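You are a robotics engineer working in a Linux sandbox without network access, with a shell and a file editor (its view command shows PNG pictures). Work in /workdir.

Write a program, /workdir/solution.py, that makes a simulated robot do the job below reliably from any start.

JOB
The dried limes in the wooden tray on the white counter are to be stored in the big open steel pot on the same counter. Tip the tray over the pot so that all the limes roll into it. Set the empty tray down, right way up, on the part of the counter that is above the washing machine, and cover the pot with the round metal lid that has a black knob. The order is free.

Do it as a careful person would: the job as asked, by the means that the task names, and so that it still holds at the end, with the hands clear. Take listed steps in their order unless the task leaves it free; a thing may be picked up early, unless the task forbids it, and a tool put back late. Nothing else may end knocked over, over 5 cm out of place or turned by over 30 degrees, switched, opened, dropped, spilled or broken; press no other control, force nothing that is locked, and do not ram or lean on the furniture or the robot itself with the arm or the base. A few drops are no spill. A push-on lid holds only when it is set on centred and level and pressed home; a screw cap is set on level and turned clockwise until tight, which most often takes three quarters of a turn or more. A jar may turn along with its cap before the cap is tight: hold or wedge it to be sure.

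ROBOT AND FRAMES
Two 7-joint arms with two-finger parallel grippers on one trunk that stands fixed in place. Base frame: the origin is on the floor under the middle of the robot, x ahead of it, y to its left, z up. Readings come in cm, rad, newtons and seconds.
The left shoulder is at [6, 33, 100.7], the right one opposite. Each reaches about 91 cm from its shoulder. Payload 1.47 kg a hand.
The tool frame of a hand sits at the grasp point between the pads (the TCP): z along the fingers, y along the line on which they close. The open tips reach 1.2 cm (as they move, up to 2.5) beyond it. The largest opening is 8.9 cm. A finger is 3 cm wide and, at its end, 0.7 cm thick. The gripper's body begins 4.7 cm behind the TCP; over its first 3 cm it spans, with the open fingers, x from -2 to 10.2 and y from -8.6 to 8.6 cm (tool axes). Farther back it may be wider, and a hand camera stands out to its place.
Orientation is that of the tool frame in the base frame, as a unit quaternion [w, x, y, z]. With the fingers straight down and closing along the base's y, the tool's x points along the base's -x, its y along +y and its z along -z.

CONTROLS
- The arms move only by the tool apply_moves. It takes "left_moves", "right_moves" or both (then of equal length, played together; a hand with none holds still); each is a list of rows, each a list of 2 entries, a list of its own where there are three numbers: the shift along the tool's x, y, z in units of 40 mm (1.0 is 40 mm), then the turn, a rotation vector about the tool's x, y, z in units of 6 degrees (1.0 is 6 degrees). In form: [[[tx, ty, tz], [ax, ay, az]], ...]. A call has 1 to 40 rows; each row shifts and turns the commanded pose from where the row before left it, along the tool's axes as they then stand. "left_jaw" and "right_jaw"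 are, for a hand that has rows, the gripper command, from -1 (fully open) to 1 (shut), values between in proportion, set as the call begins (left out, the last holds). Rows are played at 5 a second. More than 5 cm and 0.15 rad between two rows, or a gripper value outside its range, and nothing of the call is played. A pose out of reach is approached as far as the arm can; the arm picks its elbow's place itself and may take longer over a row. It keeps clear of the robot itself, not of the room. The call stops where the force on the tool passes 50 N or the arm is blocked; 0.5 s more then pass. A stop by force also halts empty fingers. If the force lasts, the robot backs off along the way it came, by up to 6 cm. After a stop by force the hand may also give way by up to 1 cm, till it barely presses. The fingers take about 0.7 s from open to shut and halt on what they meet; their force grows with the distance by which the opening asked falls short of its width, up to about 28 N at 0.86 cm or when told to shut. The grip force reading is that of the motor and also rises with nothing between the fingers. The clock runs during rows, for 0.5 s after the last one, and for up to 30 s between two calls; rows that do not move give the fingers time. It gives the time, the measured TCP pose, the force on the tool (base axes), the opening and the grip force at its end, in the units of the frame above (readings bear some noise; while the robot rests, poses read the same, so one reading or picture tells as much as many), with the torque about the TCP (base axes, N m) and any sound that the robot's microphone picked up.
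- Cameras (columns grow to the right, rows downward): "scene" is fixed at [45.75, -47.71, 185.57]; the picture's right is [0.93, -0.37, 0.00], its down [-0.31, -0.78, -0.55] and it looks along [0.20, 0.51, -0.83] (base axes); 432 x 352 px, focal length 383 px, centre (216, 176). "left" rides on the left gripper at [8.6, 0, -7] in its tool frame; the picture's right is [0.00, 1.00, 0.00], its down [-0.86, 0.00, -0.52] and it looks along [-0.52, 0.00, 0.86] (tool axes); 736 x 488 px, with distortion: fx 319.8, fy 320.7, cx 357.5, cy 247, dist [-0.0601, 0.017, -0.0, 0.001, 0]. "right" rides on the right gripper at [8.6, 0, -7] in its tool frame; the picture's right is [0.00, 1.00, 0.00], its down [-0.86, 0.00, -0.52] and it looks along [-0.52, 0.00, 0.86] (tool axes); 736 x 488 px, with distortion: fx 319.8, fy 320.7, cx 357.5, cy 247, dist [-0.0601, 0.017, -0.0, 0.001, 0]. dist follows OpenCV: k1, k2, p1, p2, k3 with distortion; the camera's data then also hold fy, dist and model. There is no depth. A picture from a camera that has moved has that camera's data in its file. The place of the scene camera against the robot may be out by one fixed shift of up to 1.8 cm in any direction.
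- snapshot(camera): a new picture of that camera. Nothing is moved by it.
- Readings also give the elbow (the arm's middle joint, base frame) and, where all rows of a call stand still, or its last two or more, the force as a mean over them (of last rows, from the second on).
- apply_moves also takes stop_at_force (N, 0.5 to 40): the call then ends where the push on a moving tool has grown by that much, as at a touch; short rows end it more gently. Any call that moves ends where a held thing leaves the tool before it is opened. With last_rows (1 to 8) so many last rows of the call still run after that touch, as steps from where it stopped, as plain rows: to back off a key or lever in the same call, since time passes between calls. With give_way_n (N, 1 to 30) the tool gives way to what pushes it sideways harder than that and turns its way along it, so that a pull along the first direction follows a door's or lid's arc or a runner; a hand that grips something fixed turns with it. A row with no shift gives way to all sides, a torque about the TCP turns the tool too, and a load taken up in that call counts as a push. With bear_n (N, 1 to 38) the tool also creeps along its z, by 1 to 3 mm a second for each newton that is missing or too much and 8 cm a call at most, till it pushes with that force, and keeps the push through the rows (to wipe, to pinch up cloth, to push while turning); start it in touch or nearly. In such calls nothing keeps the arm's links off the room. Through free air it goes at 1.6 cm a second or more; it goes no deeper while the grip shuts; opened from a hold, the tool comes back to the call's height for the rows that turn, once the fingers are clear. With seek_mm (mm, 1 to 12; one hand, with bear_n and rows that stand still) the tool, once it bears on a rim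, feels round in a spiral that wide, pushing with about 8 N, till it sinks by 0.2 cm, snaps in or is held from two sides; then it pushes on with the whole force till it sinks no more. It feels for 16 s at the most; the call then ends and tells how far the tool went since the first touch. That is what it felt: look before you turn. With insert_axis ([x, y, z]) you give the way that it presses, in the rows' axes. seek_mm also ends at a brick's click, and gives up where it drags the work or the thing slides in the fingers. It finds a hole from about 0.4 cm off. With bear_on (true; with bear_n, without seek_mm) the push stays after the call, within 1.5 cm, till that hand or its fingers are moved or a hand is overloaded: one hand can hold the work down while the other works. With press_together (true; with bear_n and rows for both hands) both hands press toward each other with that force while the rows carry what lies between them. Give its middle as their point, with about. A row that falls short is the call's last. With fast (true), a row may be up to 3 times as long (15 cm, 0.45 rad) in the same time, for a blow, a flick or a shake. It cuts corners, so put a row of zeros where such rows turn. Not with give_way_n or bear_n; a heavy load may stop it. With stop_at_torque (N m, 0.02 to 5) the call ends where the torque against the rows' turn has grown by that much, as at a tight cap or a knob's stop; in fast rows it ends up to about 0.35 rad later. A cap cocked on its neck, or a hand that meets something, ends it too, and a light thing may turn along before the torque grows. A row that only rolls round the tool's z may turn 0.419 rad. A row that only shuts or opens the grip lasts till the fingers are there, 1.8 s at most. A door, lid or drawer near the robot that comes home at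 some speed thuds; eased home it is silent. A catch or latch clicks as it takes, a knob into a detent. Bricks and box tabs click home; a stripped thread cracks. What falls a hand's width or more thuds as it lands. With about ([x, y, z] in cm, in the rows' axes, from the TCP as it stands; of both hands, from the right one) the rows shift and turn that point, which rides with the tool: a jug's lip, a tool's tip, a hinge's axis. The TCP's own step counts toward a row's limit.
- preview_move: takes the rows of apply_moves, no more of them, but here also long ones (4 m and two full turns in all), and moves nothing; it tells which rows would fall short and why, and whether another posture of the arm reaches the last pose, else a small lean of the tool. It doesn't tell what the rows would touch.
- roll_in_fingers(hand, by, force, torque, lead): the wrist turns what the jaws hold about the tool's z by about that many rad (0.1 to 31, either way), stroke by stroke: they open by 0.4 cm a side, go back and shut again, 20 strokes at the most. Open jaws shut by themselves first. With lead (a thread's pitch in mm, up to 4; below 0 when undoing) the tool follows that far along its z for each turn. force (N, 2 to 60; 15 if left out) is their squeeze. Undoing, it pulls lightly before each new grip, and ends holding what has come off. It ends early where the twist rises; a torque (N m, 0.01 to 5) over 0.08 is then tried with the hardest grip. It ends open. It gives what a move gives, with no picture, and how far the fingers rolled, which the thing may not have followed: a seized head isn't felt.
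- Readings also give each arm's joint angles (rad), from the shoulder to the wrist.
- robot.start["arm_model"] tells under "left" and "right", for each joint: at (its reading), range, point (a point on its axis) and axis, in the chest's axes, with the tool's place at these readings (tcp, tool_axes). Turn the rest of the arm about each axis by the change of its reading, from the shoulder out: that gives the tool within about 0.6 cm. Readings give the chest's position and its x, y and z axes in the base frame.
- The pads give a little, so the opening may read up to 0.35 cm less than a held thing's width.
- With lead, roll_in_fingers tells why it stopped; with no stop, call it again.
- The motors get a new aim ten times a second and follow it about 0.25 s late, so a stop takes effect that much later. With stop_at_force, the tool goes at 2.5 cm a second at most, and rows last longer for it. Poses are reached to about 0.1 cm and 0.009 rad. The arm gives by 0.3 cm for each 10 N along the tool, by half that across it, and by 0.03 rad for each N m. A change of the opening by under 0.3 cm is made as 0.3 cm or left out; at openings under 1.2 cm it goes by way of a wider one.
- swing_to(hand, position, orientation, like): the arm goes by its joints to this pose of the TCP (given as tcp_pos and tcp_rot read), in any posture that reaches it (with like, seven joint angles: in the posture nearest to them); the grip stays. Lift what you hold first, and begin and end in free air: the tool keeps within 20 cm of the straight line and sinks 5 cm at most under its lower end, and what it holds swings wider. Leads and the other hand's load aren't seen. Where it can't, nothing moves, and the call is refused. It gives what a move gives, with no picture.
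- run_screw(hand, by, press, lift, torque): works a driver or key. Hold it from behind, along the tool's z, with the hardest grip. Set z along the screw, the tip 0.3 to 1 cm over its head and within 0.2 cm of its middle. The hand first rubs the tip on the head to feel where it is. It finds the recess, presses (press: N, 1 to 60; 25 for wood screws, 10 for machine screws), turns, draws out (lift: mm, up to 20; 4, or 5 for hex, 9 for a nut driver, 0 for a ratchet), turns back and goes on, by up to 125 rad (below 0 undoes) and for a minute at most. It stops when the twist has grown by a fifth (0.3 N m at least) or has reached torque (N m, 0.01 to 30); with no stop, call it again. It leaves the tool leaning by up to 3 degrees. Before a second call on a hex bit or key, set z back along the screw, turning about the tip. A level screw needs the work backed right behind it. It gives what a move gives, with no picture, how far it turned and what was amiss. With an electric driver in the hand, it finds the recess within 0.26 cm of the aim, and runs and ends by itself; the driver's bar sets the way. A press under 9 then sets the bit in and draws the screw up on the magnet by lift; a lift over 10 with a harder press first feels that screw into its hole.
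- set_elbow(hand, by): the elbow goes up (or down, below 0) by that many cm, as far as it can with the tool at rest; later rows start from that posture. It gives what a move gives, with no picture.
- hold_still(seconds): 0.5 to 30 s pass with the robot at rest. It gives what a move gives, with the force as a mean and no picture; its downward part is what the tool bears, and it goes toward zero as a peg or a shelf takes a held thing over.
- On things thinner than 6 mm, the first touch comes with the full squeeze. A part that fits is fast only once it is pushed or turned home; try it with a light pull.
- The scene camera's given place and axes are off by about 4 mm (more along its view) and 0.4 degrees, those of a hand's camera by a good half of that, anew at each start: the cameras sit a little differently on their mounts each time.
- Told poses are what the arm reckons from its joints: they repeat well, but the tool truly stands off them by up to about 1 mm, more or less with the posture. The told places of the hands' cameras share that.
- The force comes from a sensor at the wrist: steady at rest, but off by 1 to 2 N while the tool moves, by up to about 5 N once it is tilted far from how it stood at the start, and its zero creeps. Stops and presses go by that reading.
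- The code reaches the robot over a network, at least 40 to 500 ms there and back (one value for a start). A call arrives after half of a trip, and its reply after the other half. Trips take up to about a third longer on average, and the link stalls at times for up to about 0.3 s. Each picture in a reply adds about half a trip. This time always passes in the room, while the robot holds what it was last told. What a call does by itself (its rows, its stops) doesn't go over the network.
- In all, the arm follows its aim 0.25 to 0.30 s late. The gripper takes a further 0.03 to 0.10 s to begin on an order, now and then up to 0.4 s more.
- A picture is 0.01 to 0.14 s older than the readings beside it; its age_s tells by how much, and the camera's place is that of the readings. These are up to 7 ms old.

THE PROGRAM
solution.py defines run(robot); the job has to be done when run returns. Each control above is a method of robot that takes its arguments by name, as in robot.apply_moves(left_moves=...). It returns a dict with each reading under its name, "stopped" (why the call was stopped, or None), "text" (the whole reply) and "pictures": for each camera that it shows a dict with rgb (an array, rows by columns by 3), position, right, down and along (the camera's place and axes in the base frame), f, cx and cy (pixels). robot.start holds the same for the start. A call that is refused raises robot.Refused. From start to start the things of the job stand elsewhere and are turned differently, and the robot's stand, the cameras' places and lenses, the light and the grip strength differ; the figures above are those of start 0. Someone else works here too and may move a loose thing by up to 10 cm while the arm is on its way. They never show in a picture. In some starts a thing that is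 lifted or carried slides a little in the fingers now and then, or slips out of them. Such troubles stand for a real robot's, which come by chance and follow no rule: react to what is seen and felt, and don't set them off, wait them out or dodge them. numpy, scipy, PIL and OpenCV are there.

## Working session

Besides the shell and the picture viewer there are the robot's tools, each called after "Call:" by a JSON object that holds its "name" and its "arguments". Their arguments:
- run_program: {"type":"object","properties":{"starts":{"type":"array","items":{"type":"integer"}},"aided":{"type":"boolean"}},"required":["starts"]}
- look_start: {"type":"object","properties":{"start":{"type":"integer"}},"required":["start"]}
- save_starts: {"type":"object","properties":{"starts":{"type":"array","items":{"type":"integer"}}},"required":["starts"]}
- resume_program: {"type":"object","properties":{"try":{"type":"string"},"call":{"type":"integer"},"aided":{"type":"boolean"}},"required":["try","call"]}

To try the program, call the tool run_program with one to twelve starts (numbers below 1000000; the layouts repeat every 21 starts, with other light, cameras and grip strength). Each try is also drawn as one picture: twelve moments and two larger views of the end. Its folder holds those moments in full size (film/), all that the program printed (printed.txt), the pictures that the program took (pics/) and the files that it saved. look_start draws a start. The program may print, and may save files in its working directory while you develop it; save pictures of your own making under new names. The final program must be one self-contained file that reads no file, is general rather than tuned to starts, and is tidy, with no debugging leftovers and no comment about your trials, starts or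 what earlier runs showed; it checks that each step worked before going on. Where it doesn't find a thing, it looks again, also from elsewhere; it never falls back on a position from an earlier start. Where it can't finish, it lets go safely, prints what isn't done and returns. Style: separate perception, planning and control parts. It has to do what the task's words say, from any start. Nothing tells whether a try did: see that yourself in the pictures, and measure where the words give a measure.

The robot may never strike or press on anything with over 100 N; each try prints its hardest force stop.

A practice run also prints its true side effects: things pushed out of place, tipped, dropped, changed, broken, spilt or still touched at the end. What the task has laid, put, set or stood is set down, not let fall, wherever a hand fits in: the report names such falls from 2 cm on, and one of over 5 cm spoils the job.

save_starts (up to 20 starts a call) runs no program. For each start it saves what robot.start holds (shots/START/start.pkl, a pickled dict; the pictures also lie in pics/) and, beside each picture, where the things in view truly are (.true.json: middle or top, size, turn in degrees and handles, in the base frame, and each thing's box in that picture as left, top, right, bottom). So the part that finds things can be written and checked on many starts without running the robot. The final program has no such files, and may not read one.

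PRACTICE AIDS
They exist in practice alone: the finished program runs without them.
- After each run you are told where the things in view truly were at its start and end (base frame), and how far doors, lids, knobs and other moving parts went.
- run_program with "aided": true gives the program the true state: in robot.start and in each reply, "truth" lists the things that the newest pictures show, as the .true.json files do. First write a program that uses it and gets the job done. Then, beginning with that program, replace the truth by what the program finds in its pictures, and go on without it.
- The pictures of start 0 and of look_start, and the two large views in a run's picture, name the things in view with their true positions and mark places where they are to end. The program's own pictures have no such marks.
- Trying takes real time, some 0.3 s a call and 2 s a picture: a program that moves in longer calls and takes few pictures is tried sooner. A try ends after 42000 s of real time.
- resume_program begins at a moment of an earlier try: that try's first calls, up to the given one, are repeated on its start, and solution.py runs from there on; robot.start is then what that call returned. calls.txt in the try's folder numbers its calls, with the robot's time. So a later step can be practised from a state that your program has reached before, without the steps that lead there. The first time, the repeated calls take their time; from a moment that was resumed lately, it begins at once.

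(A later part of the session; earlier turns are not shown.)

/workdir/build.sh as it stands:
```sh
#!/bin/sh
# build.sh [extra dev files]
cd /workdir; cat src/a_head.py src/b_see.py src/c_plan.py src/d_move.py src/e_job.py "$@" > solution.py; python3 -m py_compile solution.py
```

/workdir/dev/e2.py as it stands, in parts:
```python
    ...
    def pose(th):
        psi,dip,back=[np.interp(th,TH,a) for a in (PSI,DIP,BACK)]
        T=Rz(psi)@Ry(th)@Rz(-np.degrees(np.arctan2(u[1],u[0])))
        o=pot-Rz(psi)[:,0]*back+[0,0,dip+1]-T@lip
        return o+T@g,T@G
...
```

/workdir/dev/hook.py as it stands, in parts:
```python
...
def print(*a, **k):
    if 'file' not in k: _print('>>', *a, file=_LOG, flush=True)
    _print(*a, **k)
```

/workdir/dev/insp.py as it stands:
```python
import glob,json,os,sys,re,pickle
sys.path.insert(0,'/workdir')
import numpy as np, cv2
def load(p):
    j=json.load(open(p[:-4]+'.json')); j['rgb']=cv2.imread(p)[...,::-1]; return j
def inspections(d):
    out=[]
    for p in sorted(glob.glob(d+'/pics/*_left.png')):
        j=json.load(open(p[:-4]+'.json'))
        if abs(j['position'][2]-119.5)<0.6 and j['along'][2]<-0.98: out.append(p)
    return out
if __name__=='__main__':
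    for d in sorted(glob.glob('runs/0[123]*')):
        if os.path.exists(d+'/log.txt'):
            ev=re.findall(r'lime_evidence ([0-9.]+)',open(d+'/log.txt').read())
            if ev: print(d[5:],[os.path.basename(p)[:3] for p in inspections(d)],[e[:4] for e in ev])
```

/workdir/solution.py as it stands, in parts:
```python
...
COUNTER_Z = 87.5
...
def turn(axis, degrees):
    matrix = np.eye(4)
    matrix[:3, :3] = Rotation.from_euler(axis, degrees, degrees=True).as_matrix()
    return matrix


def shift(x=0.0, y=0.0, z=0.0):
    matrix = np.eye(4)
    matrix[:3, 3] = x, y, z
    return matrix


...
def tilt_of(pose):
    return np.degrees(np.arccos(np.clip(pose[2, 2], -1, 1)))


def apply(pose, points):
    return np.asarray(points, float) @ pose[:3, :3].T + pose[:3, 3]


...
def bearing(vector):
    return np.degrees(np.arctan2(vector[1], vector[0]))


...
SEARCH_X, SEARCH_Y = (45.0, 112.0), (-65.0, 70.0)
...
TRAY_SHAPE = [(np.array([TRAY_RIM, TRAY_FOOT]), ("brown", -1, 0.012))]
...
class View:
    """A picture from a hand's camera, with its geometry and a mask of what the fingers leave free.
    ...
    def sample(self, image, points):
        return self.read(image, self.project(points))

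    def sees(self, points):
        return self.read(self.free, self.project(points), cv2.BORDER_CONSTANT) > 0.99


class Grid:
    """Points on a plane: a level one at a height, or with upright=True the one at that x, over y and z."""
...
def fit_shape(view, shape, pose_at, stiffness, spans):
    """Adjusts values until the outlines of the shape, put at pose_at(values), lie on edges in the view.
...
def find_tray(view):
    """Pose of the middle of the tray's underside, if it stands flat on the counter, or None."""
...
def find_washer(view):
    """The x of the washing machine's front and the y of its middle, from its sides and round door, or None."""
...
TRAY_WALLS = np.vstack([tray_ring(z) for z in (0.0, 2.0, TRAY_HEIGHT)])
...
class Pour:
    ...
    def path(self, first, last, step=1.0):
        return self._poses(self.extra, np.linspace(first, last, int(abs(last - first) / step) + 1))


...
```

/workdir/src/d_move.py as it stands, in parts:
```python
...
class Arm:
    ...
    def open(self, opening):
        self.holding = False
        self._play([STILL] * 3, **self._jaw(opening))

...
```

View /workdir/runs/045_start66/film.png

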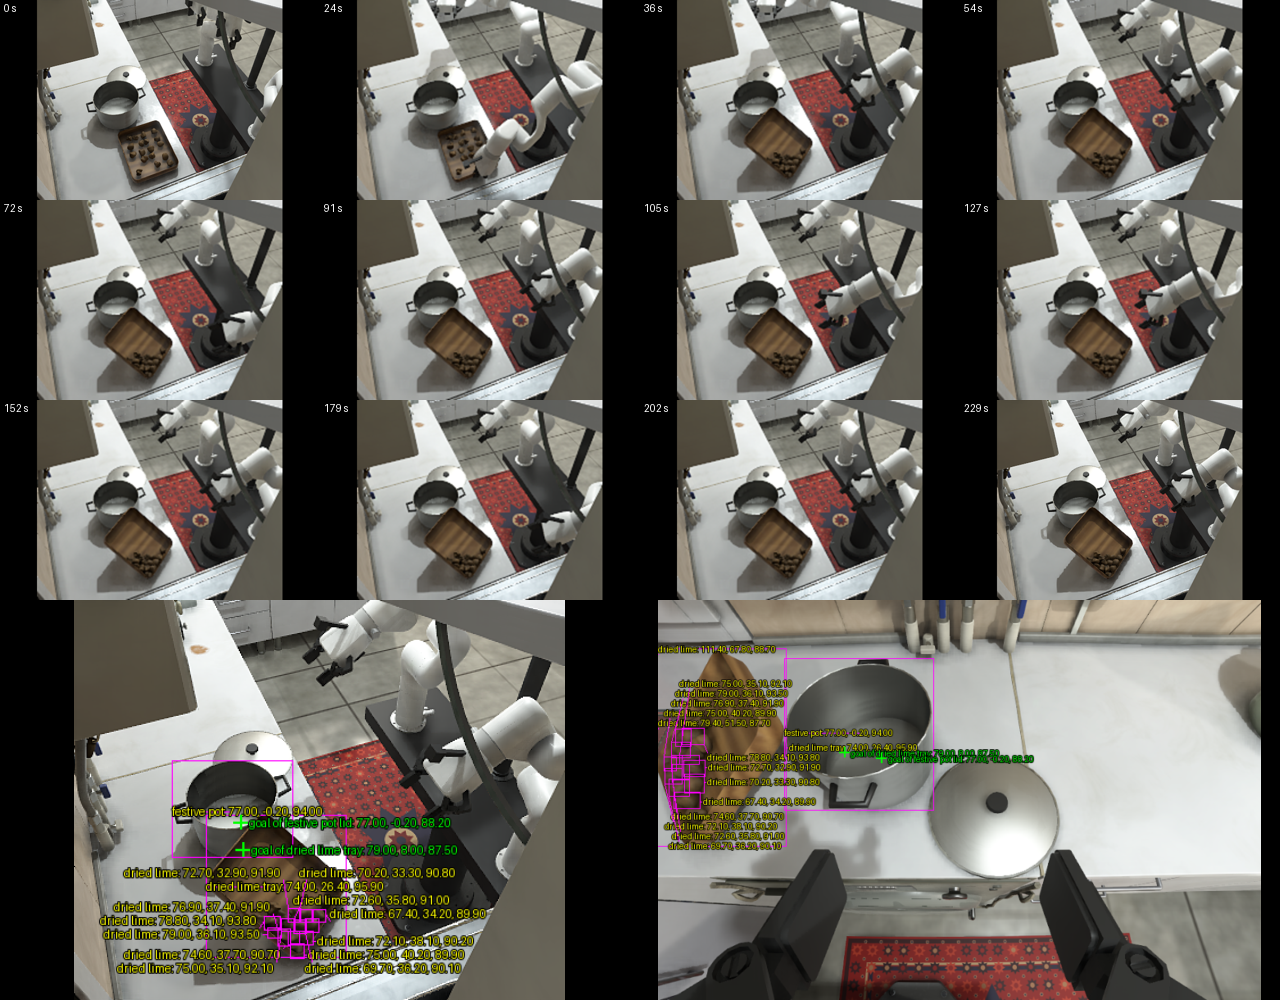

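```bash
cd /workdir && cp solution.py dev/sol_045.py; head -30 runs/045_start66/calls.txt; ls runs/045_start66/pics | head -30; ls runs/045_start66/film; cat runs/045_start66/printed.txt | head
```

```text
1 4.2 s swing_to
2 8.0 s swing_to
3 8.3 s snapshot
4 8.7 s snapshot
5 12.8 s apply_moves
6 17.2 s apply_moves
7 17.5 s snapshot
8 19.0 s apply_moves
9 22.0 s apply_moves
10 24.0 s apply_moves
11 25.6 s apply_moves
12 29.0 s apply_moves
13 29.4 s snapshot
14 31.8 s apply_moves
15 33.1 s apply_moves
16 35.7 s apply_moves
17 39.1 s apply_moves
18 39.5 s snapshot
19 39.9 s snapshot
20 42.1 s apply_moves
21 42.4 s snapshot
22 44.5 s apply_moves
23 46.6 s apply_moves
24 46.9 s snapshot
25 49.1 s apply_moves
26 51.3 s apply_moves
27 51.6 s snapshot
28 54.2 s apply_moves
29 56.7 s apply_moves
30 57.0 s snapshot
000_left.json
000_left.png
000_right.json
000_right.png
000_scene.json
000_scene.png
004_left.json
004_left.png
005_right.json
005_right.png
009_left.json
009_left.png
017_right.json
017_right.png
023_left.json
023_left.png
024_right.json
024_right.png
027_left.json
027_left.png
030_right.json
030_right.png
034_left.json
034_left.png
038_right.json
038_right.png
041_left.json
041_left.png
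042_right.json
042_right.png
00_0s.png
01_24s.png
02_36s.png
03_54s.png
04_72s.png
05_91s.png
06_105s.png
07_127s.png
08_152s.png
09_179s.png
10_202s.png
11_229s.png
Setback: what the left hand held has slipped out
Setback: the tray is not to be seen standing as it should
Setback: the tray is not to be seen standing as it should
Setback: the tray is not to be seen standing as it should
Setback: the tray is not to be seen standing as it should
Setback: the tray is not to be seen standing as it should
Setback: the tray is not to be seen standing as it should
Setback: the tray is not to be seen standing as it should
Setback: the tray is not to be seen standing as it should
Setback: the tray is not to be seen standing as it should
```

```bash
cd /workdir && cat dev/mont.py | head -30; python3 - <<'E'
from PIL import Image
d='runs/045_start66/pics/'
ims=[Image.open(d+n+'.png').convert('RGB') for n in ('009_left','017_right','023_left','024_right')]
W,H=ims[0].size
m=Image.new('RGB',(2*W,2*H))
for i,im in enumerate(ims): m.paste(im,((i%2)*W,(i//2)*H))
m.save('v/a.png')
E
cat runs/045_start66/pics/017_right.json | head -c 900; echo; cat dev/hook.py
```

```text
import sys,cv2,numpy as np,os
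# mont.py out cols scale files...
out,cols,sc=sys.argv[1],int(sys.argv[2]),float(sys.argv[3])
ims=[]
for f in sys.argv[4:]:
    im=cv2.imread(f); im=cv2.resize(im,(int(736*sc),int(736*sc*im.shape[0]/im.shape[1])),interpolation=cv2.INTER_AREA if 736*sc<im.shape[1] else cv2.INTER_CUBIC)
    cv2.putText(im,f.split('/')[1][:14]+' '+os.path.basename(f)[:-4],(3,14),0,0.45,(0,255,0),1); ims.append(im)
h=max(i.shape[0] for i in ims); ims=[cv2.copyMakeBorder(i,0,h-i.shape[0],0,0,0) for i in ims]
while len(ims)%cols: ims.append(np.zeros_like(ims[0]))
cv2.imwrite(out,np.vstack([np.hstack(ims[i:i+cols]) for i in range(0,len(ims),cols)]))
{"position": [57.06, -39.75, 131.94], "right": [0.9202, -0.3915, -0.0038], "down": [-0.2179, -0.5039, -0.8358], "along": [0.3252, 0.7699, -0.549], "f": 319.8, "cx": 357.5, "cy": 247.0, "fy": 320.7, "dist": [-0.0601, 0.017, -0.0, 0.001, 0], "model": "radial", "age_s": 0.109}


# ---- dev hook
def yaw_of(pose): return bearing(pose[:2, 0])
_LOG = open('log.txt', 'w')
def L(*a): print(*a, file=_LOG, flush=True)
def _s(o):
    if isinstance(o, np.ndarray) and o.shape == (4, 4):
        return f'{np.round(o[:3,3],2).tolist()} yaw {yaw_of(o):.1f} tilt {tilt_of(o):.1f}'
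    if isinstance(o, np.ndarray): return str(np.round(o, 2).tolist())
    if isinstance(o, list): return '[' + ', '.join(map(_s, o)) + ']'
    return str(o)
_last = [None]
def _wrap(name):
    f = globals()[name]
    def g(*a, **k):
        o = f(*a, **k); t = _last[0]; _last[0] = None
        L('    ', name, _s(o), '' if t is None else f'| z{t.pose[2,3]:.2f} {np.round(t.values,2).tolist()} s{t.support:.2f} v{t.seen:.2f}'); return o
    globals()[name] = g
_fs = fit_shape
def fit_shape(*a, **k):
    o = _fs(*a, **k); _last[0] = o._replace(pose=o.pose.copy()); return o
for _n in ('find_pot', 'find_lid', 'fit_flat_tray', 'held_tray', 'held_lid', 'find_washer', 'tray_place', 'find_strays', 'lime_evidence', 'pot_holds_limes', 'pot_stands_at', 'find_any_lid', 'find_any_tray'):
    if _n in globals(): _wrap(_n)
class _Robot:
    def __init__(s, r): s.r = r; s.start = r.start; s.Refused = r.Refused; s.n = 0; s.p = 0
    def __getattr__(s, name):
        def g(**k):
            s.n += 1
            o = getattr(s.r, name)(**k)
            if name == 'snapshot': s.p += 1
            if name == 'snapshot':
                T = o.get('truth', [])
                lim = [t['centre'] for t in T if t['name'] == 'dried lime']
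                L(s.n, 'snap', k['camera'], *[(t['name'][-4:], t['centre'], t['yaw'], t['tilt']) for t in T if t['name'] != 'dried lime'], *([lim] if globals().get('LIMES') else []))
            else:
                h = k.get('hand') or ('left' if 'left_moves' in k else 'right')
                L(s.n, name[:5], h[0], len(k.get(h + '_moves', [])), *[f'{a}={b:.2f}' for a, b in k.items() if isinstance(b, (int, float))], 't', o['t'], o[h + '_tcp_pos'], 'f', o.get(h + '_mean force', o[h + '_contact_force']), 'q', ' '.join(f'{q:.1f}' for q in o[h + '_joint angles']), 'w', o[h + '_gripper_width'], (o['stopped'] or '')[:60], o.get('sound', '') or '')
            return o
        return g
_run = run
def run(robot):
    import traceback
    try: _run(_Robot(robot))
    except Exception: print('CRASH', traceback.format_exc()[-500:])
_print = print
def print(*a, **k):
    if 'file' not in k: _print('>>', *a, file=_LOG, flush=True)
    _print(*a, **k)
```

View /workdir/v/a.png

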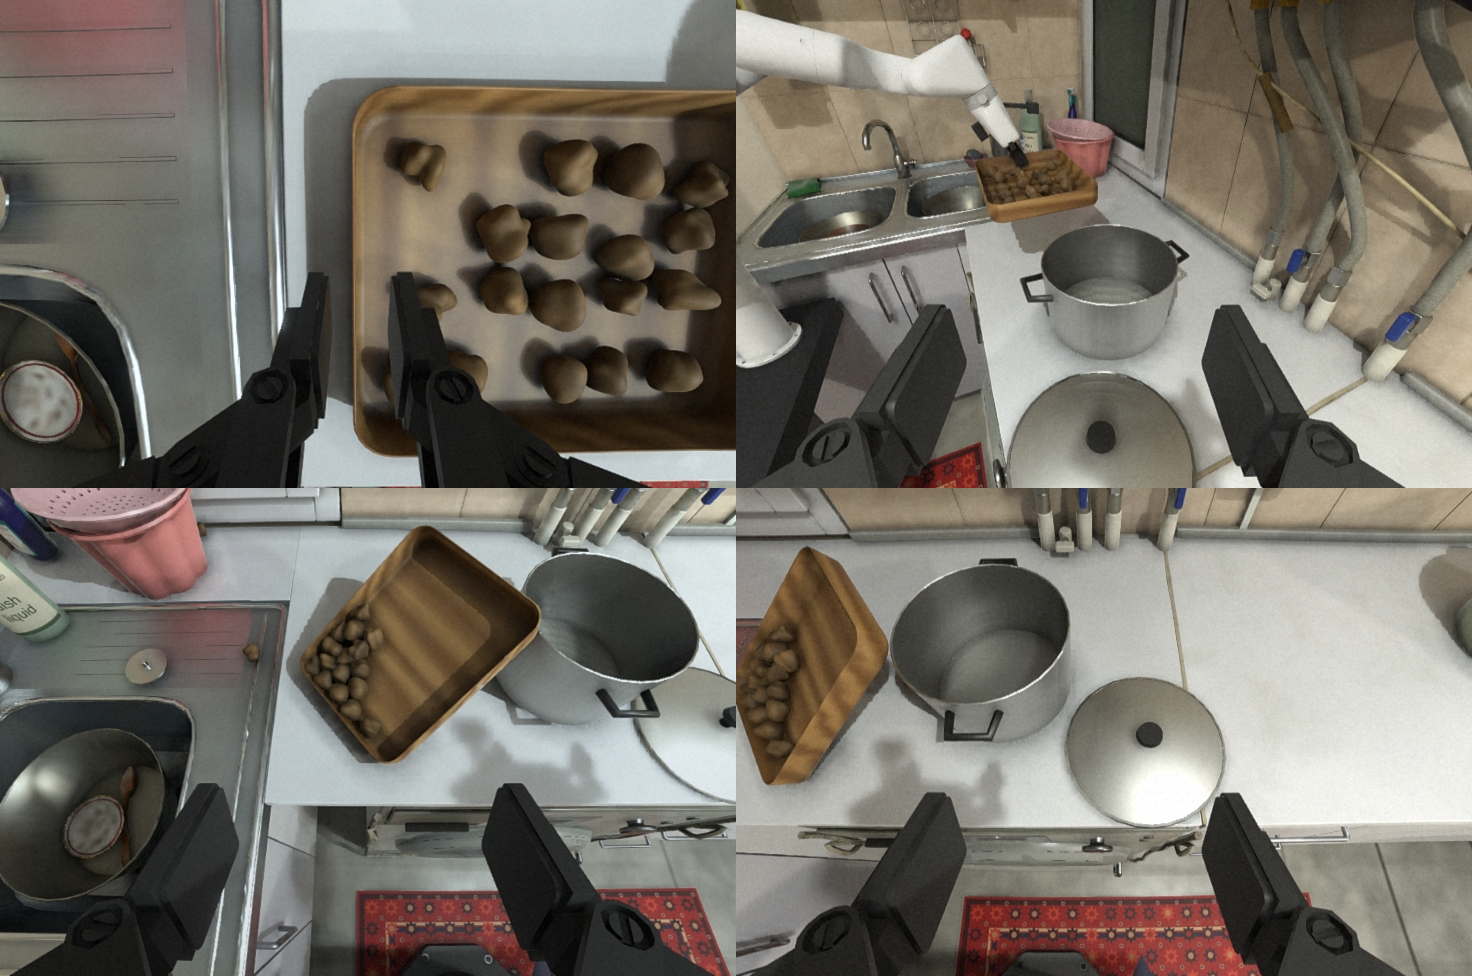

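```bash
cd /workdir && ls dev && sed -n 1,40p dev/stress.py && cat dev/potpics.py && ls runs/045_start66/pics/*.png | wc -l && cat dev/x6.py 2>/dev/null | head -40
```

```text
brief.sh
cam.py
ctl.py
e1.py
e2.py
e3.py
e4.py
e5.py
e6.py
extremes.py
hook.py
insp.py
kin.py
lidstat.py
limeset.py
mont.py
ov.py
potpics.py
sol_037.py
sol_045.py
stress.py
t1.py
t2.py
t3.py
t4.py
t5.py
t6.py
t7.py
t_swing.py
tp.py
tq.py
x1.py
x2.py
x3.py
x4.py
x5.py
x6.py
import sys,glob,re; sys.path[:0]=['/tmp','/workdir/dev']
from m import *
from insp import load
from multiprocessing import Pool
import collections
cv2.setNumThreads(1)
DEG={'none':{},'warm':dict(g=(1.25,1,.85)),'cold':dict(g=(.8,1,1.25)),'green':dict(g=(.85,1.05,.85)),'magenta':dict(g=(1.15,.92,1.15)),'dark':dict(g=.45,n=3),'bright':dict(g=1.5),'vbright':dict(g=1.9),'blur':dict(b=1.6),'vblur':dict(b=2.4),'grain':dict(n=12),'pale':dict(s=.6),'vivid':dict(s=1.5),'flat':dict(gam=.65),'xblur':dict(b=5),'xgrain':dict(n=35),'xpale':dict(s=.2)}
def degrade(j,g=1,n=0,b=0,s=1,gam=1):
    x=j['rgb'].astype(np.float32)
    if b: x=cv2.GaussianBlur(x,(0,0),b)
    x=x.mean(2,keepdims=True)+(x-x.mean(2,keepdims=True))*s
    x=255*(np.clip(x,0,255)/255)**gam*np.array(g)+np.random.default_rng(0).normal(0,1,x.shape)*n
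    return {**j,'rgb':np.clip(x,0,255).astype(np.uint8)}
def hand(j):
    A=np.array([j['right'],j['down'],j['along']]).T@CAMERA_AXES.T; A=Rotation.from_matrix(A).as_matrix()
    return pose_of(np.array(j['position'])-A@CAMERA_PLACE,A)
def f(a):
    d,name=a; Ls,Rs=[[degrade(load(p),**DEG[name]) for p in sorted(glob.glob(f'{d}/pics/*_{s}.png'))] for s in('left','right')]
    wl,wr=View(Ls[1],8.87).white,View(Rs[1],8.87).white
    L=lambda i,o=8.87:View(Ls[i],o,wl); R=lambda i,o=8.87:View(Rs[i],o,wr)
    log=open(d+'/log.txt').read(); g=lambda pat,k=0:np.array(eval(re.findall(pat,log)[k]))
    out={}
    def chk(k,p,ref,tol=1.0): out[k]=p is not None and np.linalg.norm(p[:3,3]-ref)<tol
    pot=shift(*g(r'find_pot (\[.*?\])')); lid=g(r'find_lid (\[.*?\])'); tray=g(r'fit_flat_tray (\[.*?\])'); tray2=g(r'fit_flat_tray (\[.*?\])',-1)
    W=Washer(pot[0,3]-24,pot[1,3]); w=find_washer(View(Ls[0],8.87)) or find_washer(View(Rs[0],8.87)); out['washer']=w is not None and abs(w.middle-W.middle)<3 and abs(w.front-W.front)<3.5
    r1,l1=R(1),L(1); chk('pot',find_pot(r1),pot[:3,3]); chk('lid',find_lid(r1),lid); chk('tray',find_tray(l1),tray)
    chk('straddle',fit_flat_tray(L(2,2.2),shift(*tray)),tray)
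    tcp=g(r'apply l 1[23] t [0-9.]+ (\[.*?\])'); grip=hand_pose((-0.5,13.25,3.3),0,25)
    chk('held_tray',held_tray(R(2),pose_of(tcp,grip[:3,:3]),grip),g(r'held_tray (\[.*?\])'))
    T2=shift(*tray2)@turn('z',90); l3=L(3); t=fit_flat_tray(l3,T2); chk('inspect',t,tray2); out['empty']=t is None or lime_evidence(l3,t)<0.29
    out['limes']=pot_holds_limes(R(6),pot); chk('lid_close',find_lid(R(7)),lid)
    chk('lid_on',find_lid(R(-1)),pot[:3,3]); out['pot_stands']=pot_stands_at(R(-1),pot) and pot_stands_at(L(-1),pot); chk('tray_end',find_tray(L(-1)),tray2)
    H=lambda T:[apply(pot,POT_HULL),apply(T,TRAY_BODY)]
    out['strays']=not any(find_strays(v,W,H(T)) for v,T in((r1,shift(*tray)),(l1,shift(*tray)),(l3,T2),(R(6),T2),(R(-1),T2),(L(-1),T2)))
    return name,[k for k,v in out.items() if not v]
D=[d for d in sorted(glob.glob('runs/036_*')+glob.glob('runs/032_*')) if 'Setback' not in open(d+'/log.txt').read()][::2]
res=collections.defaultdict(collections.Counter)
for n,bad in Pool().map(f,[(d,n) for n in (sys.argv[1:] or DEG) for d in D]): res[n].update(bad)
print(len(D),'runs')
for n in res: print(n,dict(res[n]))
import sys,glob,json,cv2,numpy as np
# last close look into the pot and the tray inspection of each try
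tiles=[]
for d in sys.argv[1:]:
    P=[(p,json.load(open(p[:-4]+'.json'))) for p in sorted(glob.glob(d+'/pics/*_left.png'))]
    t=[p for p,j in P if abs(j['position'][2]-119.5)<0.6 and j['along'][2]<-0.98][-1]
    R=[(p,json.load(open(p[:-4]+'.json'))) for p in sorted(glob.glob(d+'/pics/*_right.png'))]
    q=[p for p,j in R if j['position'][2]>124 and j['position'][0]>58 and abs(j['along'][1])<0.4][-1]
    a=cv2.resize(cv2.imread(t)[0:400,180:580],(200,200),interpolation=cv2.INTER_AREA); b=cv2.resize(cv2.imread(q)[30:430,160:560],(200,200),interpolation=cv2.INTER_AREA)
    e=cv2.resize(cv2.imread(R[-1][0])[20:340,40:360],(200,200),interpolation=cv2.INTER_AREA)
    im=np.hstack([a,b,e]); cv2.putText(im,d.split('_')[-1],(3,14),0,0.5,(0,255,0),1); tiles.append(im)
while len(tiles)%3: tiles.append(tiles[0]*0)
cv2.imwrite('v/a.png',np.vstack([np.hstack(tiles[i:i+3]) for i in range(0,len(tiles),3)]))
61

def run(robot):
    r=_Robot(robot)
    job = Job(r)
    job.survey()
    for lo in COUNTER_LOOKOUTS:
        v=job.look_from(*lo)
        L('LOOKOUT',lo[0]); find_lid(v); find_pot(v); find_tray(v)
    job.let_go()
```

```bash
cd /workdir && cat dev/insp.py | head -20; cat > dev/lean1.py <<'E'
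import sys,glob,time; sys.path[:0]=['/workdir','/workdir/dev']
from solution import *
import json
def load(p):
    j=json.load(open(p[:-4]+'.json')); j['rgb']=cv2.imread(p)[...,::-1].copy(); return j
def fit_loose(view, shape, guess, spans):
    def pose_at(v):
        return shift(*v[:3]) @ guess @ turn("z", v[3]) @ turn("y", v[4]) @ turn("x", v[5])
    return fit_shape(view, shape, pose_at, (0,)*6, spans)
def blobs(view,z):
    grid = Grid(SEARCH_X, SEARCH_Y, z)
    wood = ((view.sample(view.brown, grid.points) > 0.04) & view.sees(grid.points)).astype(np.uint8)
    wood = cv2.morphologyEx(wood, cv2.MORPH_OPEN, np.ones((5, 5), np.uint8))
    _, labels, stats, _ = cv2.connectedComponentsWithStats(wood)
    for label in np.flatnonzero(stats[1:, cv2.CC_STAT_AREA] * grid.cell ** 2 > 250) + 1:
        yield cv2.minAreaRect(grid.points[labels == label][:, :2].astype(np.float32))
for n in sys.argv[1:]:
    v=View(load(n),8.87); t0=time.time(); res=[]
    for mid,(l,w),ang in blobs(v,COUNTER_Z+10):
        print(n,mid,l,w,ang)
        for yaw in (ang,ang+90):
            for ax,t in (('x',30),('x',-30),('y',30),('y',-30)):
                g=shift(*mid,COUNTER_Z+7)@turn('z',yaw)@turn(ax,t)
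                f=fit_loose(v,TRAY_SHAPE,g,(40,30,20,14,9,6,4,3,3))
                res.append((f.support,f.seen,np.round(apply(f.pose,[0,0,2]),1),round(bearing(f.pose[:2,0])),round(tilt_of(f.pose)),np.round(f.pose[:3,2],2),round(apply(f.pose,TRAY_WALLS)[:,2].min(),1)))
    for r in sorted(res,key=lambda r:-r[0])[:5]: print('  ',round(r[0],2),round(r[1],2),*r[2:])
    print('  time',time.time()-t0)
E
P=runs/045_start66/pics; python3 dev/lean1.py $P/023_left.png $P/024_right.png $P/027_left.png $P/030_right.png $P/034_left.png $P/038_right.png
```

```text
import glob,json,os,sys,re,pickle
sys.path.insert(0,'/workdir')
import numpy as np, cv2
def load(p):
    j=json.load(open(p[:-4]+'.json')); j['rgb']=cv2.imread(p)[...,::-1]; return j
def inspections(d):
    out=[]
    for p in sorted(glob.glob(d+'/pics/*_left.png')):
        j=json.load(open(p[:-4]+'.json'))
        if abs(j['position'][2]-119.5)<0.6 and j['along'][2]<-0.98: out.append(p)
    return out
if __name__=='__main__':
    for d in sorted(glob.glob('runs/0[123]*')):
        if os.path.exists(d+'/log.txt'):
            ev=re.findall(r'lime_evidence ([0-9.]+)',open(d+'/log.txt').read())
            if ev: print(d[5:],[os.path.basename(p)[:3] for p in inspections(d)],[e[:4] for e in ev])
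runs/045_start66/pics/023_left.png (78.2806625366211, 25.532596588134766) 28.007328033447266 36.243019104003906 41.98719787597656
   0.96 1.0 [74.  26.1 96.6] 38 30 [-0.31  0.38  0.87] 88.3
   0.95 1.0 [74.  26.1 96.6] 38 30 [-0.31  0.38  0.87] 88.3
   0.95 1.0 [74.  26.1 96.6] 38 30 [-0.31  0.38  0.87] 88.3
   0.64 1.0 [75.2 25.9 98.6] 121 41 [-0.02  0.65  0.76] 87.9
   0.64 1.0 [84.1 20.3 91.2] 130 26 [-0.32  0.29  0.9 ] 84.3
  time 0.09829187393188477
runs/045_start66/pics/024_right.png (77.5938491821289, 27.150768280029297) 40.90597915649414 20.06709098815918 37.875003814697266
   1.0 0.89 [74.1 26.7 96.1] 38 30 [-0.31  0.38  0.87] 87.9
   1.0 0.89 [74.1 26.7 96.1] 38 30 [-0.31  0.38  0.87] 87.9
   0.79 0.97 [73.8 23.7 99.2] 134 28 [-0.18  0.44  0.88] 91.1
   0.79 0.97 [73.8 23.7 99.2] 134 28 [-0.18  0.44  0.88] 91.1
   0.47 0.52 [ 75.3  29.4 102.3] 38 20 [ 0.14 -0.31  0.94] 95.5
  time 0.09601259231567383
runs/045_start66/pics/027_left.png (76.63414001464844, 24.707313537597656) 26.674474716186523 31.73451042175293 38.659847259521484
   1.0 1.0 [74.5 26.1 96.4] 38 29 [-0.29  0.39  0.87] 88.2
   1.0 1.0 [74.5 26.1 96.4] 38 29 [-0.29  0.39  0.87] 88.2
   1.0 1.0 [74.5 26.1 96.4] 38 29 [-0.29  0.39  0.87] 88.2
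   0.69 1.0 [80.6 20.  91.3] 128 28 [-0.3   0.37  0.88] 84.4
   0.54 1.0 [76.1 23.3 95.3] 34 9 [-0.04  0.16  0.99] 90.9
  time 0.09816312789916992
runs/045_start66/pics/030_right.png (78.59679412841797, 25.382396697998047) 39.54111862182617 13.483951568603516 34.695159912109375
   0.96 0.65 [74.8 28.  95.1] 37 30 [-0.33  0.38  0.87] 86.6
   0.94 0.66 [76.4 27.3 96.1] 134 28 [-0.25  0.39  0.89] 88.6
   0.59 0.48 [ 76.3  29.9 100.4] 128 31 [ 0.23 -0.46  0.85] 92.3
   0.51 0.42 [ 73.8  23.8 103.2] 66 34 [-0.52 -0.19  0.83] 93.0
   0.5 0.43 [ 75.1  25.  102.4] 120 13 [-0.22 -0.01  0.97] 97.0
  time 0.0984487533569336
runs/045_start66/pics/034_left.png (76.44124603271484, 23.29278564453125) 26.790517807006836 38.832637786865234 39.47246170043945
   0.99 1.0 [74.3 26.  96.3] 37 31 [-0.31  0.42  0.85] 87.7
   0.98 1.0 [74.3 26.  96.3] 37 31 [-0.3   0.42  0.85] 87.7
   0.98 1.0 [74.3 26.  96.3] 37 31 [-0.3   0.42  0.86] 87.8
   0.62 1.0 [81.4 18.1 92. ] 125 38 [-0.24  0.57  0.78] 82.9
   0.62 1.0 [80.3 20.3 93.3] 121 47 [-0.09  0.73  0.68] 82.3
  time 0.10410618782043457
runs/045_start66/pics/038_right.png (77.40494537353516, 27.14950180053711) 44.60807800292969 15.873160362243652 39.289424896240234
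   0.97 0.78 [74.7 27.9 95.5] 38 30 [-0.32  0.38  0.87] 87.2
   0.96 0.75 [74.  23.7 98.3] 137 28 [-0.24  0.4   0.88] 90.5
   0.65 0.41 [ 75.2  24.8 101.5] 55 34 [-0.55  0.08  0.83] 91.1
   0.6 0.43 [ 77.9  31.7 100.8] 128 26 [ 0.29 -0.33  0.9 ] 94.1
   0.54 0.42 [ 74.   27.4 100.1] 117 15 [-0.21 -0.16  0.97] 94.5
  time 0.09564685821533203
```

```bash
cd /workdir && python3 dev/potpics.py $(ls -d runs/045_* | grep -v start66); cat runs/045_start65/calls.txt | awk '{printf "%s:%s:%s ", $1,$2,substr($4,1,2)}'; python3 - <<'E'
import sys,glob; sys.path[:0]=['/workdir','/workdir/dev']
from solution import *
from insp import load
for p in sorted(glob.glob('runs/045_start65/pics/*_left.png'))[1:]:
    j=load(p); v=View(j,8.87); t=find_tray(v)
    print(p[-12:],np.round(j['position']),None if t is None else (np.round(t[:2,3],1),round(bearing(t[:2,0]))))
print(find_washer(View(load('runs/045_start65/pics/000_left.png'),8.87)))
E
```

```text
1:4.2:sw 2:7.9:sw 3:8.2:sn 4:8.6:sn 5:12.8:ap 6:17.5:ap 7:17.8:sn 8:19.2:ap 9:22.2:ap 10:24.4:ap 11:26.0:ap 12:29.4:ap 13:29.7:sn 14:37.5:ap 15:37.8:sn 16:46.8:ap 17:52.8:ap 18:54.2:ap 19:61.4:ap 20:64.5:ap 21:64.7:sn 22:66.1:ap 23:68.9:ap 24:70.3:ap 25:72.9:ap 26:78.0:ap 27:78.4:sn 28:79.6:ap 29:82.4:ap 30:83.8:ap 31:86.5:ap 32:87.8:ap 33:90.9:ap 34:94.5:ap 35:94.7:sn 36:95.2:sn 37:97.6:ap 38:97.9:sn 39:99.1:ap 40:101.1:ap 41:101.3:sn 42:101.8:sn 43:105.5:ap 44:109.5:ap 45:109.7:sn 46:111.1:ap 47:114.1:ap 48:116.1:ap 49:118.2:ap 50:121.6:ap 51:121.8:sn 52:126.9:ap 53:127.1:sn 54:129.2:ap 55:132.1:ap 56:134.6:ap 57:137.0:ap 58:138.4:ap 59:140.2:ap 60:144.2:ap 61:146.4:sw 62:149.9:ap 63:150.2:sn 64:150.6:sn 65:153.7:ap 66:154.0:sn 67:157.0:ap 68:159.0:sw 69:159.3:sn 70:160.8:ap 71:163.0:ap 72:165.2:ap 73:166.9:ap 74:170.4:ap 75:170.7:sn 76:174.5:ap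 77:175.5:ap 78:179.1:ap 79:181.2:sw 80:181.4:sn 81:181.9:sn 82:184.2:sw 83:184.5:sn 84:186.2:ap 85:188.4:ap 86:190.4:ap 87:192.1:ap 88:193.5:ap 89:195.3:ap 90:195.6:sn 91:196.8:ap 92:200.2:ap 93:201.8:ap 94:203.1:ap 95:207.3:ap 96:209.9:sw 97:210.2:sn 98:210.6:sn 004_left.png [ 45.  33. 132.] (array([75.6, 33.1]), 0)
009_left.png [ 80.  46. 110.] None
047_left.png [ 45.  33. 132.] (array([72.7, 36.4]), 3)
051_left.png [ 63.  36. 119.] (array([72.8, 36.4]), 3)
054_left.png [ 45.  33. 132.] (array([72.7, 36.5]), 3)
059_left.png [ 77.  50. 110.] None
082_left.png [ 45.  33. 132.] (array([81.4, 35.6]), 90)
096_left.png [ 45.  33. 132.] (array([81.4, 35.6]), 90)
102_left.png [ 45.  33. 132.] (array([81.4, 35.6]), 90)
122_left.png [ 45.  33. 132.] (array([81.4, 35.6]), 90)
Washer(front=np.float64(58.0), middle=np.float64(5.000000000000284))
```

View /workdir/v/a.png

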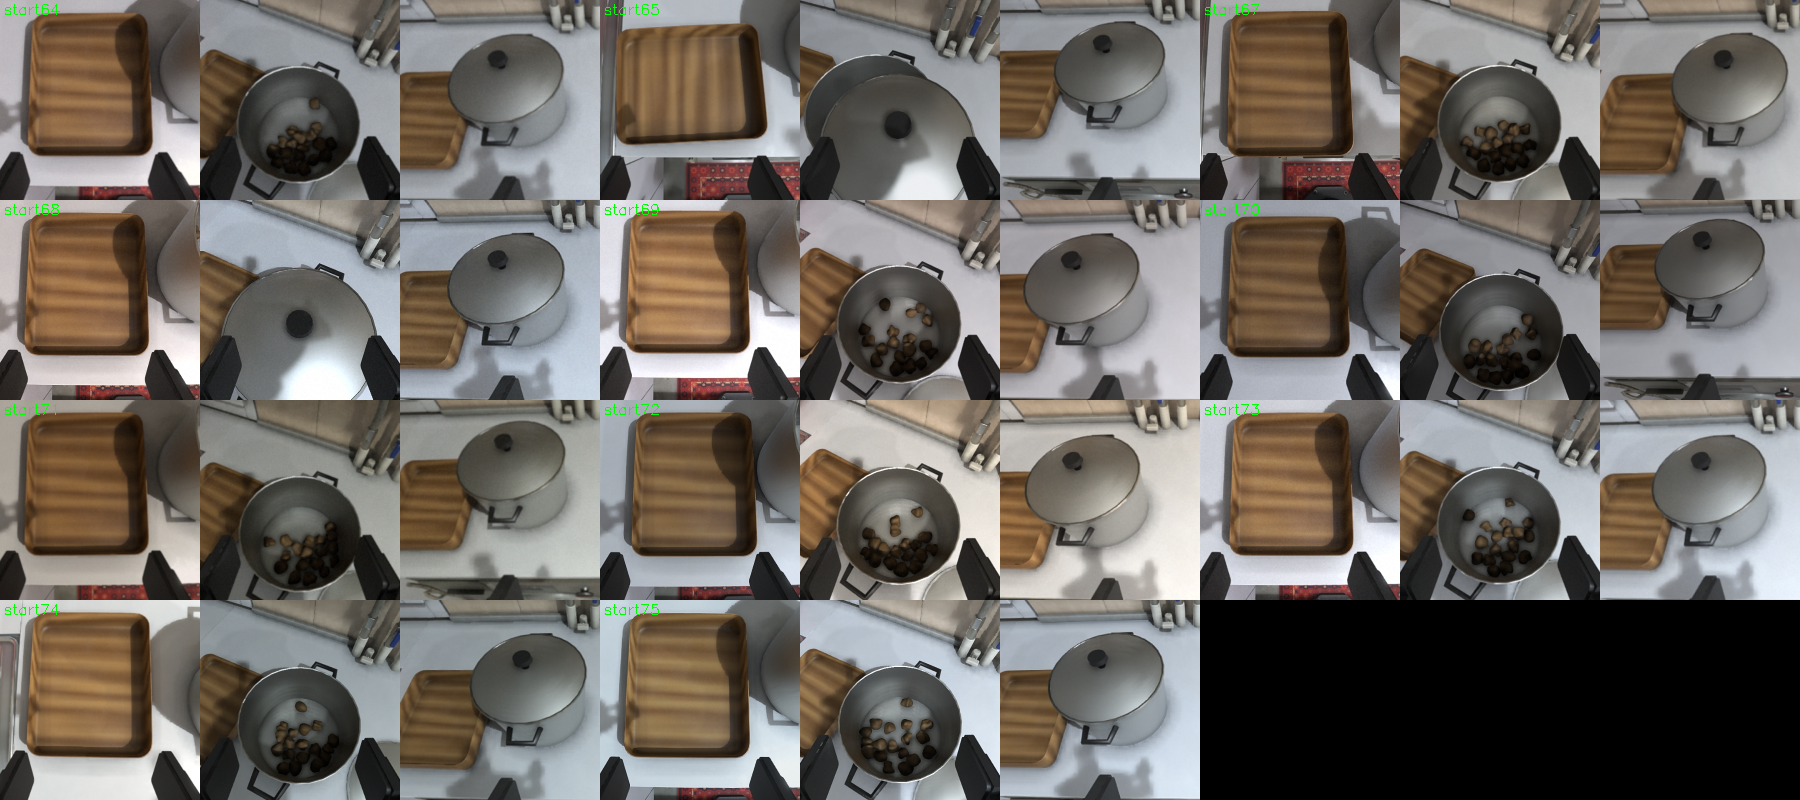

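```bash
cd /workdir && ./build.sh dev/hook.py && cat dev/brief.sh
```

```text
#!/bin/sh
# brief.sh dir : perception + setbacks only
grep -E "^>>|find_pot|fit_flat|held_|tray_place|lime_ev|find_lid|strays \[\[|stopped|thud" $1/log.txt | sed -e 's/| z.*\] s/s/' -e 's/ tilt 0.0//' -e 's/^ *//' -e 's/ f \[.*\] q.* w / w /' | cut -c1-110 | uniq
```

Call:
{"name": "run_program", "arguments": {"starts": [65,64], "aided": true}}

```text
start 65: the program ran to its end; ended at 129 s after 55 calls; force stops 0; side effects: none; picture: runs/046_start65/film.png
truly, at the start (base frame, cm): dried lime tray middle [76.0, 33.0, 89.5], turned 0.0 degrees; festive pot middle [82.0, 5.0, 94.0], turned 0.0 degrees; dried lime middle [83.0, 41.8, 89.0], turned 179.0 degrees; dried lime middle [74.0, 41.3, 88.8], turned 74.0 degrees; dried lime middle [68.6, 43.0, 89.1], turned -167.0 degrees; dried lime middle [78.8, 36.8, 89.1], turned 144.0 degrees; dried lime middle [74.6, 36.4, 88.8], turned -17.0 degrees; dried lime middle [69.3, 38.9, 88.8], turned 133.0 degrees; dried lime middle [83.0, 32.5, 89.3], turned 171.0 degrees; dried lime middle [78.8, 33.3, 89.1], turned -108.0 degrees; dried lime middle [74.0, 33.1, 89.3], turned -174.0 degrees; dried lime middle [68.7, 32.1, 88.9], turned 157.0 degrees; dried lime middle [82.7, 28.2, 89.3], turned -6.0 degrees; dried lime middle [77.1, 28.4, 88.9], turned -91.0 degrees; dried lime middle [74.6, 28.4, 88.8], turned -140.0 degrees; dried lime middle [69.2, 29.2, 88.9], turned -179.0 degrees
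truly, at the end (base frame, cm): dried lime tray middle [78.8, 30.0, 89.5], turned 90.0 degrees; festive pot middle [82.0, 5.0, 94.0], turned 0.0 degrees; counter above the washer top [84.0, 13.0, 87.5], turned 0.0 degrees; festive pot lid middle [82.0, 5.1, 102.9], turned 92.0 degrees; washer power button middle [58.5, -18.5, 78.5], slid to -0.0 (shut 0.0, open 0.3)
truly, parts that move: washer power button slides from 0 (shut) to 3 (open) mm: -0 at the start, -0 to -0 on the way, -0 at the end
Done.

start 64: the program ran to its end; ended at 178 s after 74 calls; force stops 0; side effects: none; picture: runs/046_start64/film.png
truly, at the start (base frame, cm): dried lime tray middle [71.0, 33.0, 89.5], turned 0.0 degrees; festive pot middle [77.0, 5.0, 94.0], turned 0.0 degrees; dried lime middle [78.0, 41.8, 89.0], turned 179.0 degrees; dried lime middle [69.0, 41.3, 88.8], turned 74.0 degrees; dried lime middle [63.6, 43.0, 89.1], turned -167.0 degrees; dried lime middle [73.8, 36.8, 89.1], turned 144.0 degrees; dried lime middle [69.6, 36.4, 88.8], turned -17.0 degrees; dried lime middle [64.3, 38.9, 88.8], turned 133.0 degrees; dried lime middle [78.0, 32.5, 89.3], turned 171.0 degrees; dried lime middle [73.8, 33.3, 89.1], turned -108.0 degrees; dried lime middle [69.0, 33.1, 89.3], turned -174.0 degrees; dried lime middle [63.7, 32.1, 88.9], turned 157.0 degrees; dried lime middle [77.7, 28.2, 89.3], turned -6.0 degrees; dried lime middle [72.1, 28.4, 88.9], turned -91.0 degrees; dried lime middle [69.6, 28.4, 88.8], turned -140.0 degrees; dried lime middle [64.2, 29.2, 88.9], turned -179.0 degrees
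truly, at the end (base frame, cm): dried lime tray middle [80.3, 29.3, 89.5], turned 90.0 degrees; festive pot middle [77.0, 5.0, 94.0], turned 0.0 degrees; counter above the washer top [79.0, 13.0, 87.5], turned 0.0 degrees; festive pot lid middle [76.9, 5.0, 102.9], turned 6.0 degrees; washer power button middle [53.5, -18.5, 78.5], slid to -0.0 (shut 0.0, open 0.3); washer programme dial middle [52.1, -10.2, 76.1], turned to 0.0 degrees (shut 0.0, open 240.0)
truly, parts that move: washer power button slides from 0 (shut) to 3 (open) mm: -0 at the start, -0 to -0 on the way, -0 at the end; washer programme dial turns from 0 (shut) to 240 (open) degrees: 0 at the start, 0 to 0 on the way, 0 at the end
Setback: what the left hand held has slipped out
Setback: the tray is no longer where it was seen
Done.
```

```bash
cd /workdir && ls runs/045_start65/pics/*.png | xargs -n1 basename | tr '\n' ' ' && python3 - <<'E'
import glob,cv2,numpy as np,json
R=sorted(glob.glob('runs/045_start65/pics/*_right.png'))
sel=R[2:6]
ims=[]
for p in sel:
    im=cv2.imread(p)[60:320,170:470]; im=cv2.resize(im,None,fx=2,fy=2,interpolation=cv2.INTER_CUBIC); cv2.putText(im,p[-13:],(3,18),0,0.6,(0,255,0),1); ims.append(im)
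cv2.imwrite('v/a.png',np.vstack([np.hstack(ims[:2]),np.hstack(ims[2:])]))
E
dev/brief.sh runs/046_start64 | grep -v find_lid | head -50
```

```text
000_left.png 000_right.png 000_scene.png 004_left.png 005_right.png 009_left.png 016_right.png 020_right.png 029_right.png 037_right.png 047_left.png 048_right.png 051_left.png 054_left.png 055_right.png 059_left.png 067_right.png 070_right.png 082_left.png 083_right.png 086_right.png 089_right.png 096_left.png 102_left.png 103_right.png 106_right.png 114_right.png 122_left.png 123_right.png find_pot [77.25, 4.97, 100.5] yaw 0.0 s0.94 v1.00
fit_flat_tray [70.92, 32.86, 87.5] yaw -0.2 s0.99 v1.00
fit_flat_tray [71.0, 32.94, 87.5] yaw -0.1 s0.99 v0.56
12 apply l 12 t 29.4 [70.51, 46.2, 97.67] w 0.0 stopped in row 6 (left hand): the held thing left the tool;  
>> Setback: what the left hand held has slipped out
find_pot [77.24, 4.96, 100.5] yaw 0.0 s0.96 v1.00
fit_flat_tray [71.05, 32.96, 87.5] yaw -0.2 s0.99 v1.00
fit_flat_tray [71.1, 33.05, 87.5] yaw -0.1 s0.96 v0.57
find_pot [77.04, 5.44, 100.5] yaw 3.0 s0.94 v1.00
held_tray [-0.3, 13.24, 3.34] yaw 0.2 tilt 154.8 s0.96 v1.00
find_pot [77.02, 5.4, 100.5] yaw 3.0 s0.97 v1.00
tray_place [73.5, 30.0, 87.5] yaw 90.0 
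find_pot [77.07, 5.49, 100.5] yaw 3.0 s1.00 v1.00
held_tray [-0.37, 13.24, 3.41] yaw 0.2 tilt 154.9 s0.81 v1.00
tray_place [73.5, 30.0, 87.5] yaw 90.0 
37 apply l 11 stop_at_force=6.00 t 105.6 [60.34, 29.77, 90.78] w 0.32 stopped in row 9 (left hand): the force 
fit_flat_tray None s0.53 v0.79
>> Setback: the tray is no longer where it was seen
find_pot [77.26, 4.95, 100.5] yaw 0.0 s0.93 v1.00
fit_flat_tray [80.25, 29.08, 87.5] yaw 89.9 s0.99 v1.00
fit_flat_tray [80.36, 29.13, 87.5] yaw 89.9 s1.00 v0.98
lime_evidence 0.16411611 
find_pot [77.28, 4.97, 100.5] yaw 0.0 s0.93 v1.00
fit_flat_tray [80.23, 29.09, 87.5] yaw 90.0 s1.00 v1.00
find_pot [76.97, 5.09, 100.5] yaw 0.0 s0.96 v0.94
find_pot [77.16, 4.45, 100.5] yaw 0.0 s0.98 v1.00
held_lid [-0.63, 0.06, 6.35] yaw -0.0 tilt 126.2 s0.89 v0.61
69 apply r 14 stop_at_force=8.00 t 168.8 [76.32, 4.7, 106.15] w 3.76 stopped in row 13 (right hand): the force
fit_flat_tray [80.25, 29.09, 87.5] yaw 90.0 s1.00 v1.00
>> Done.
```

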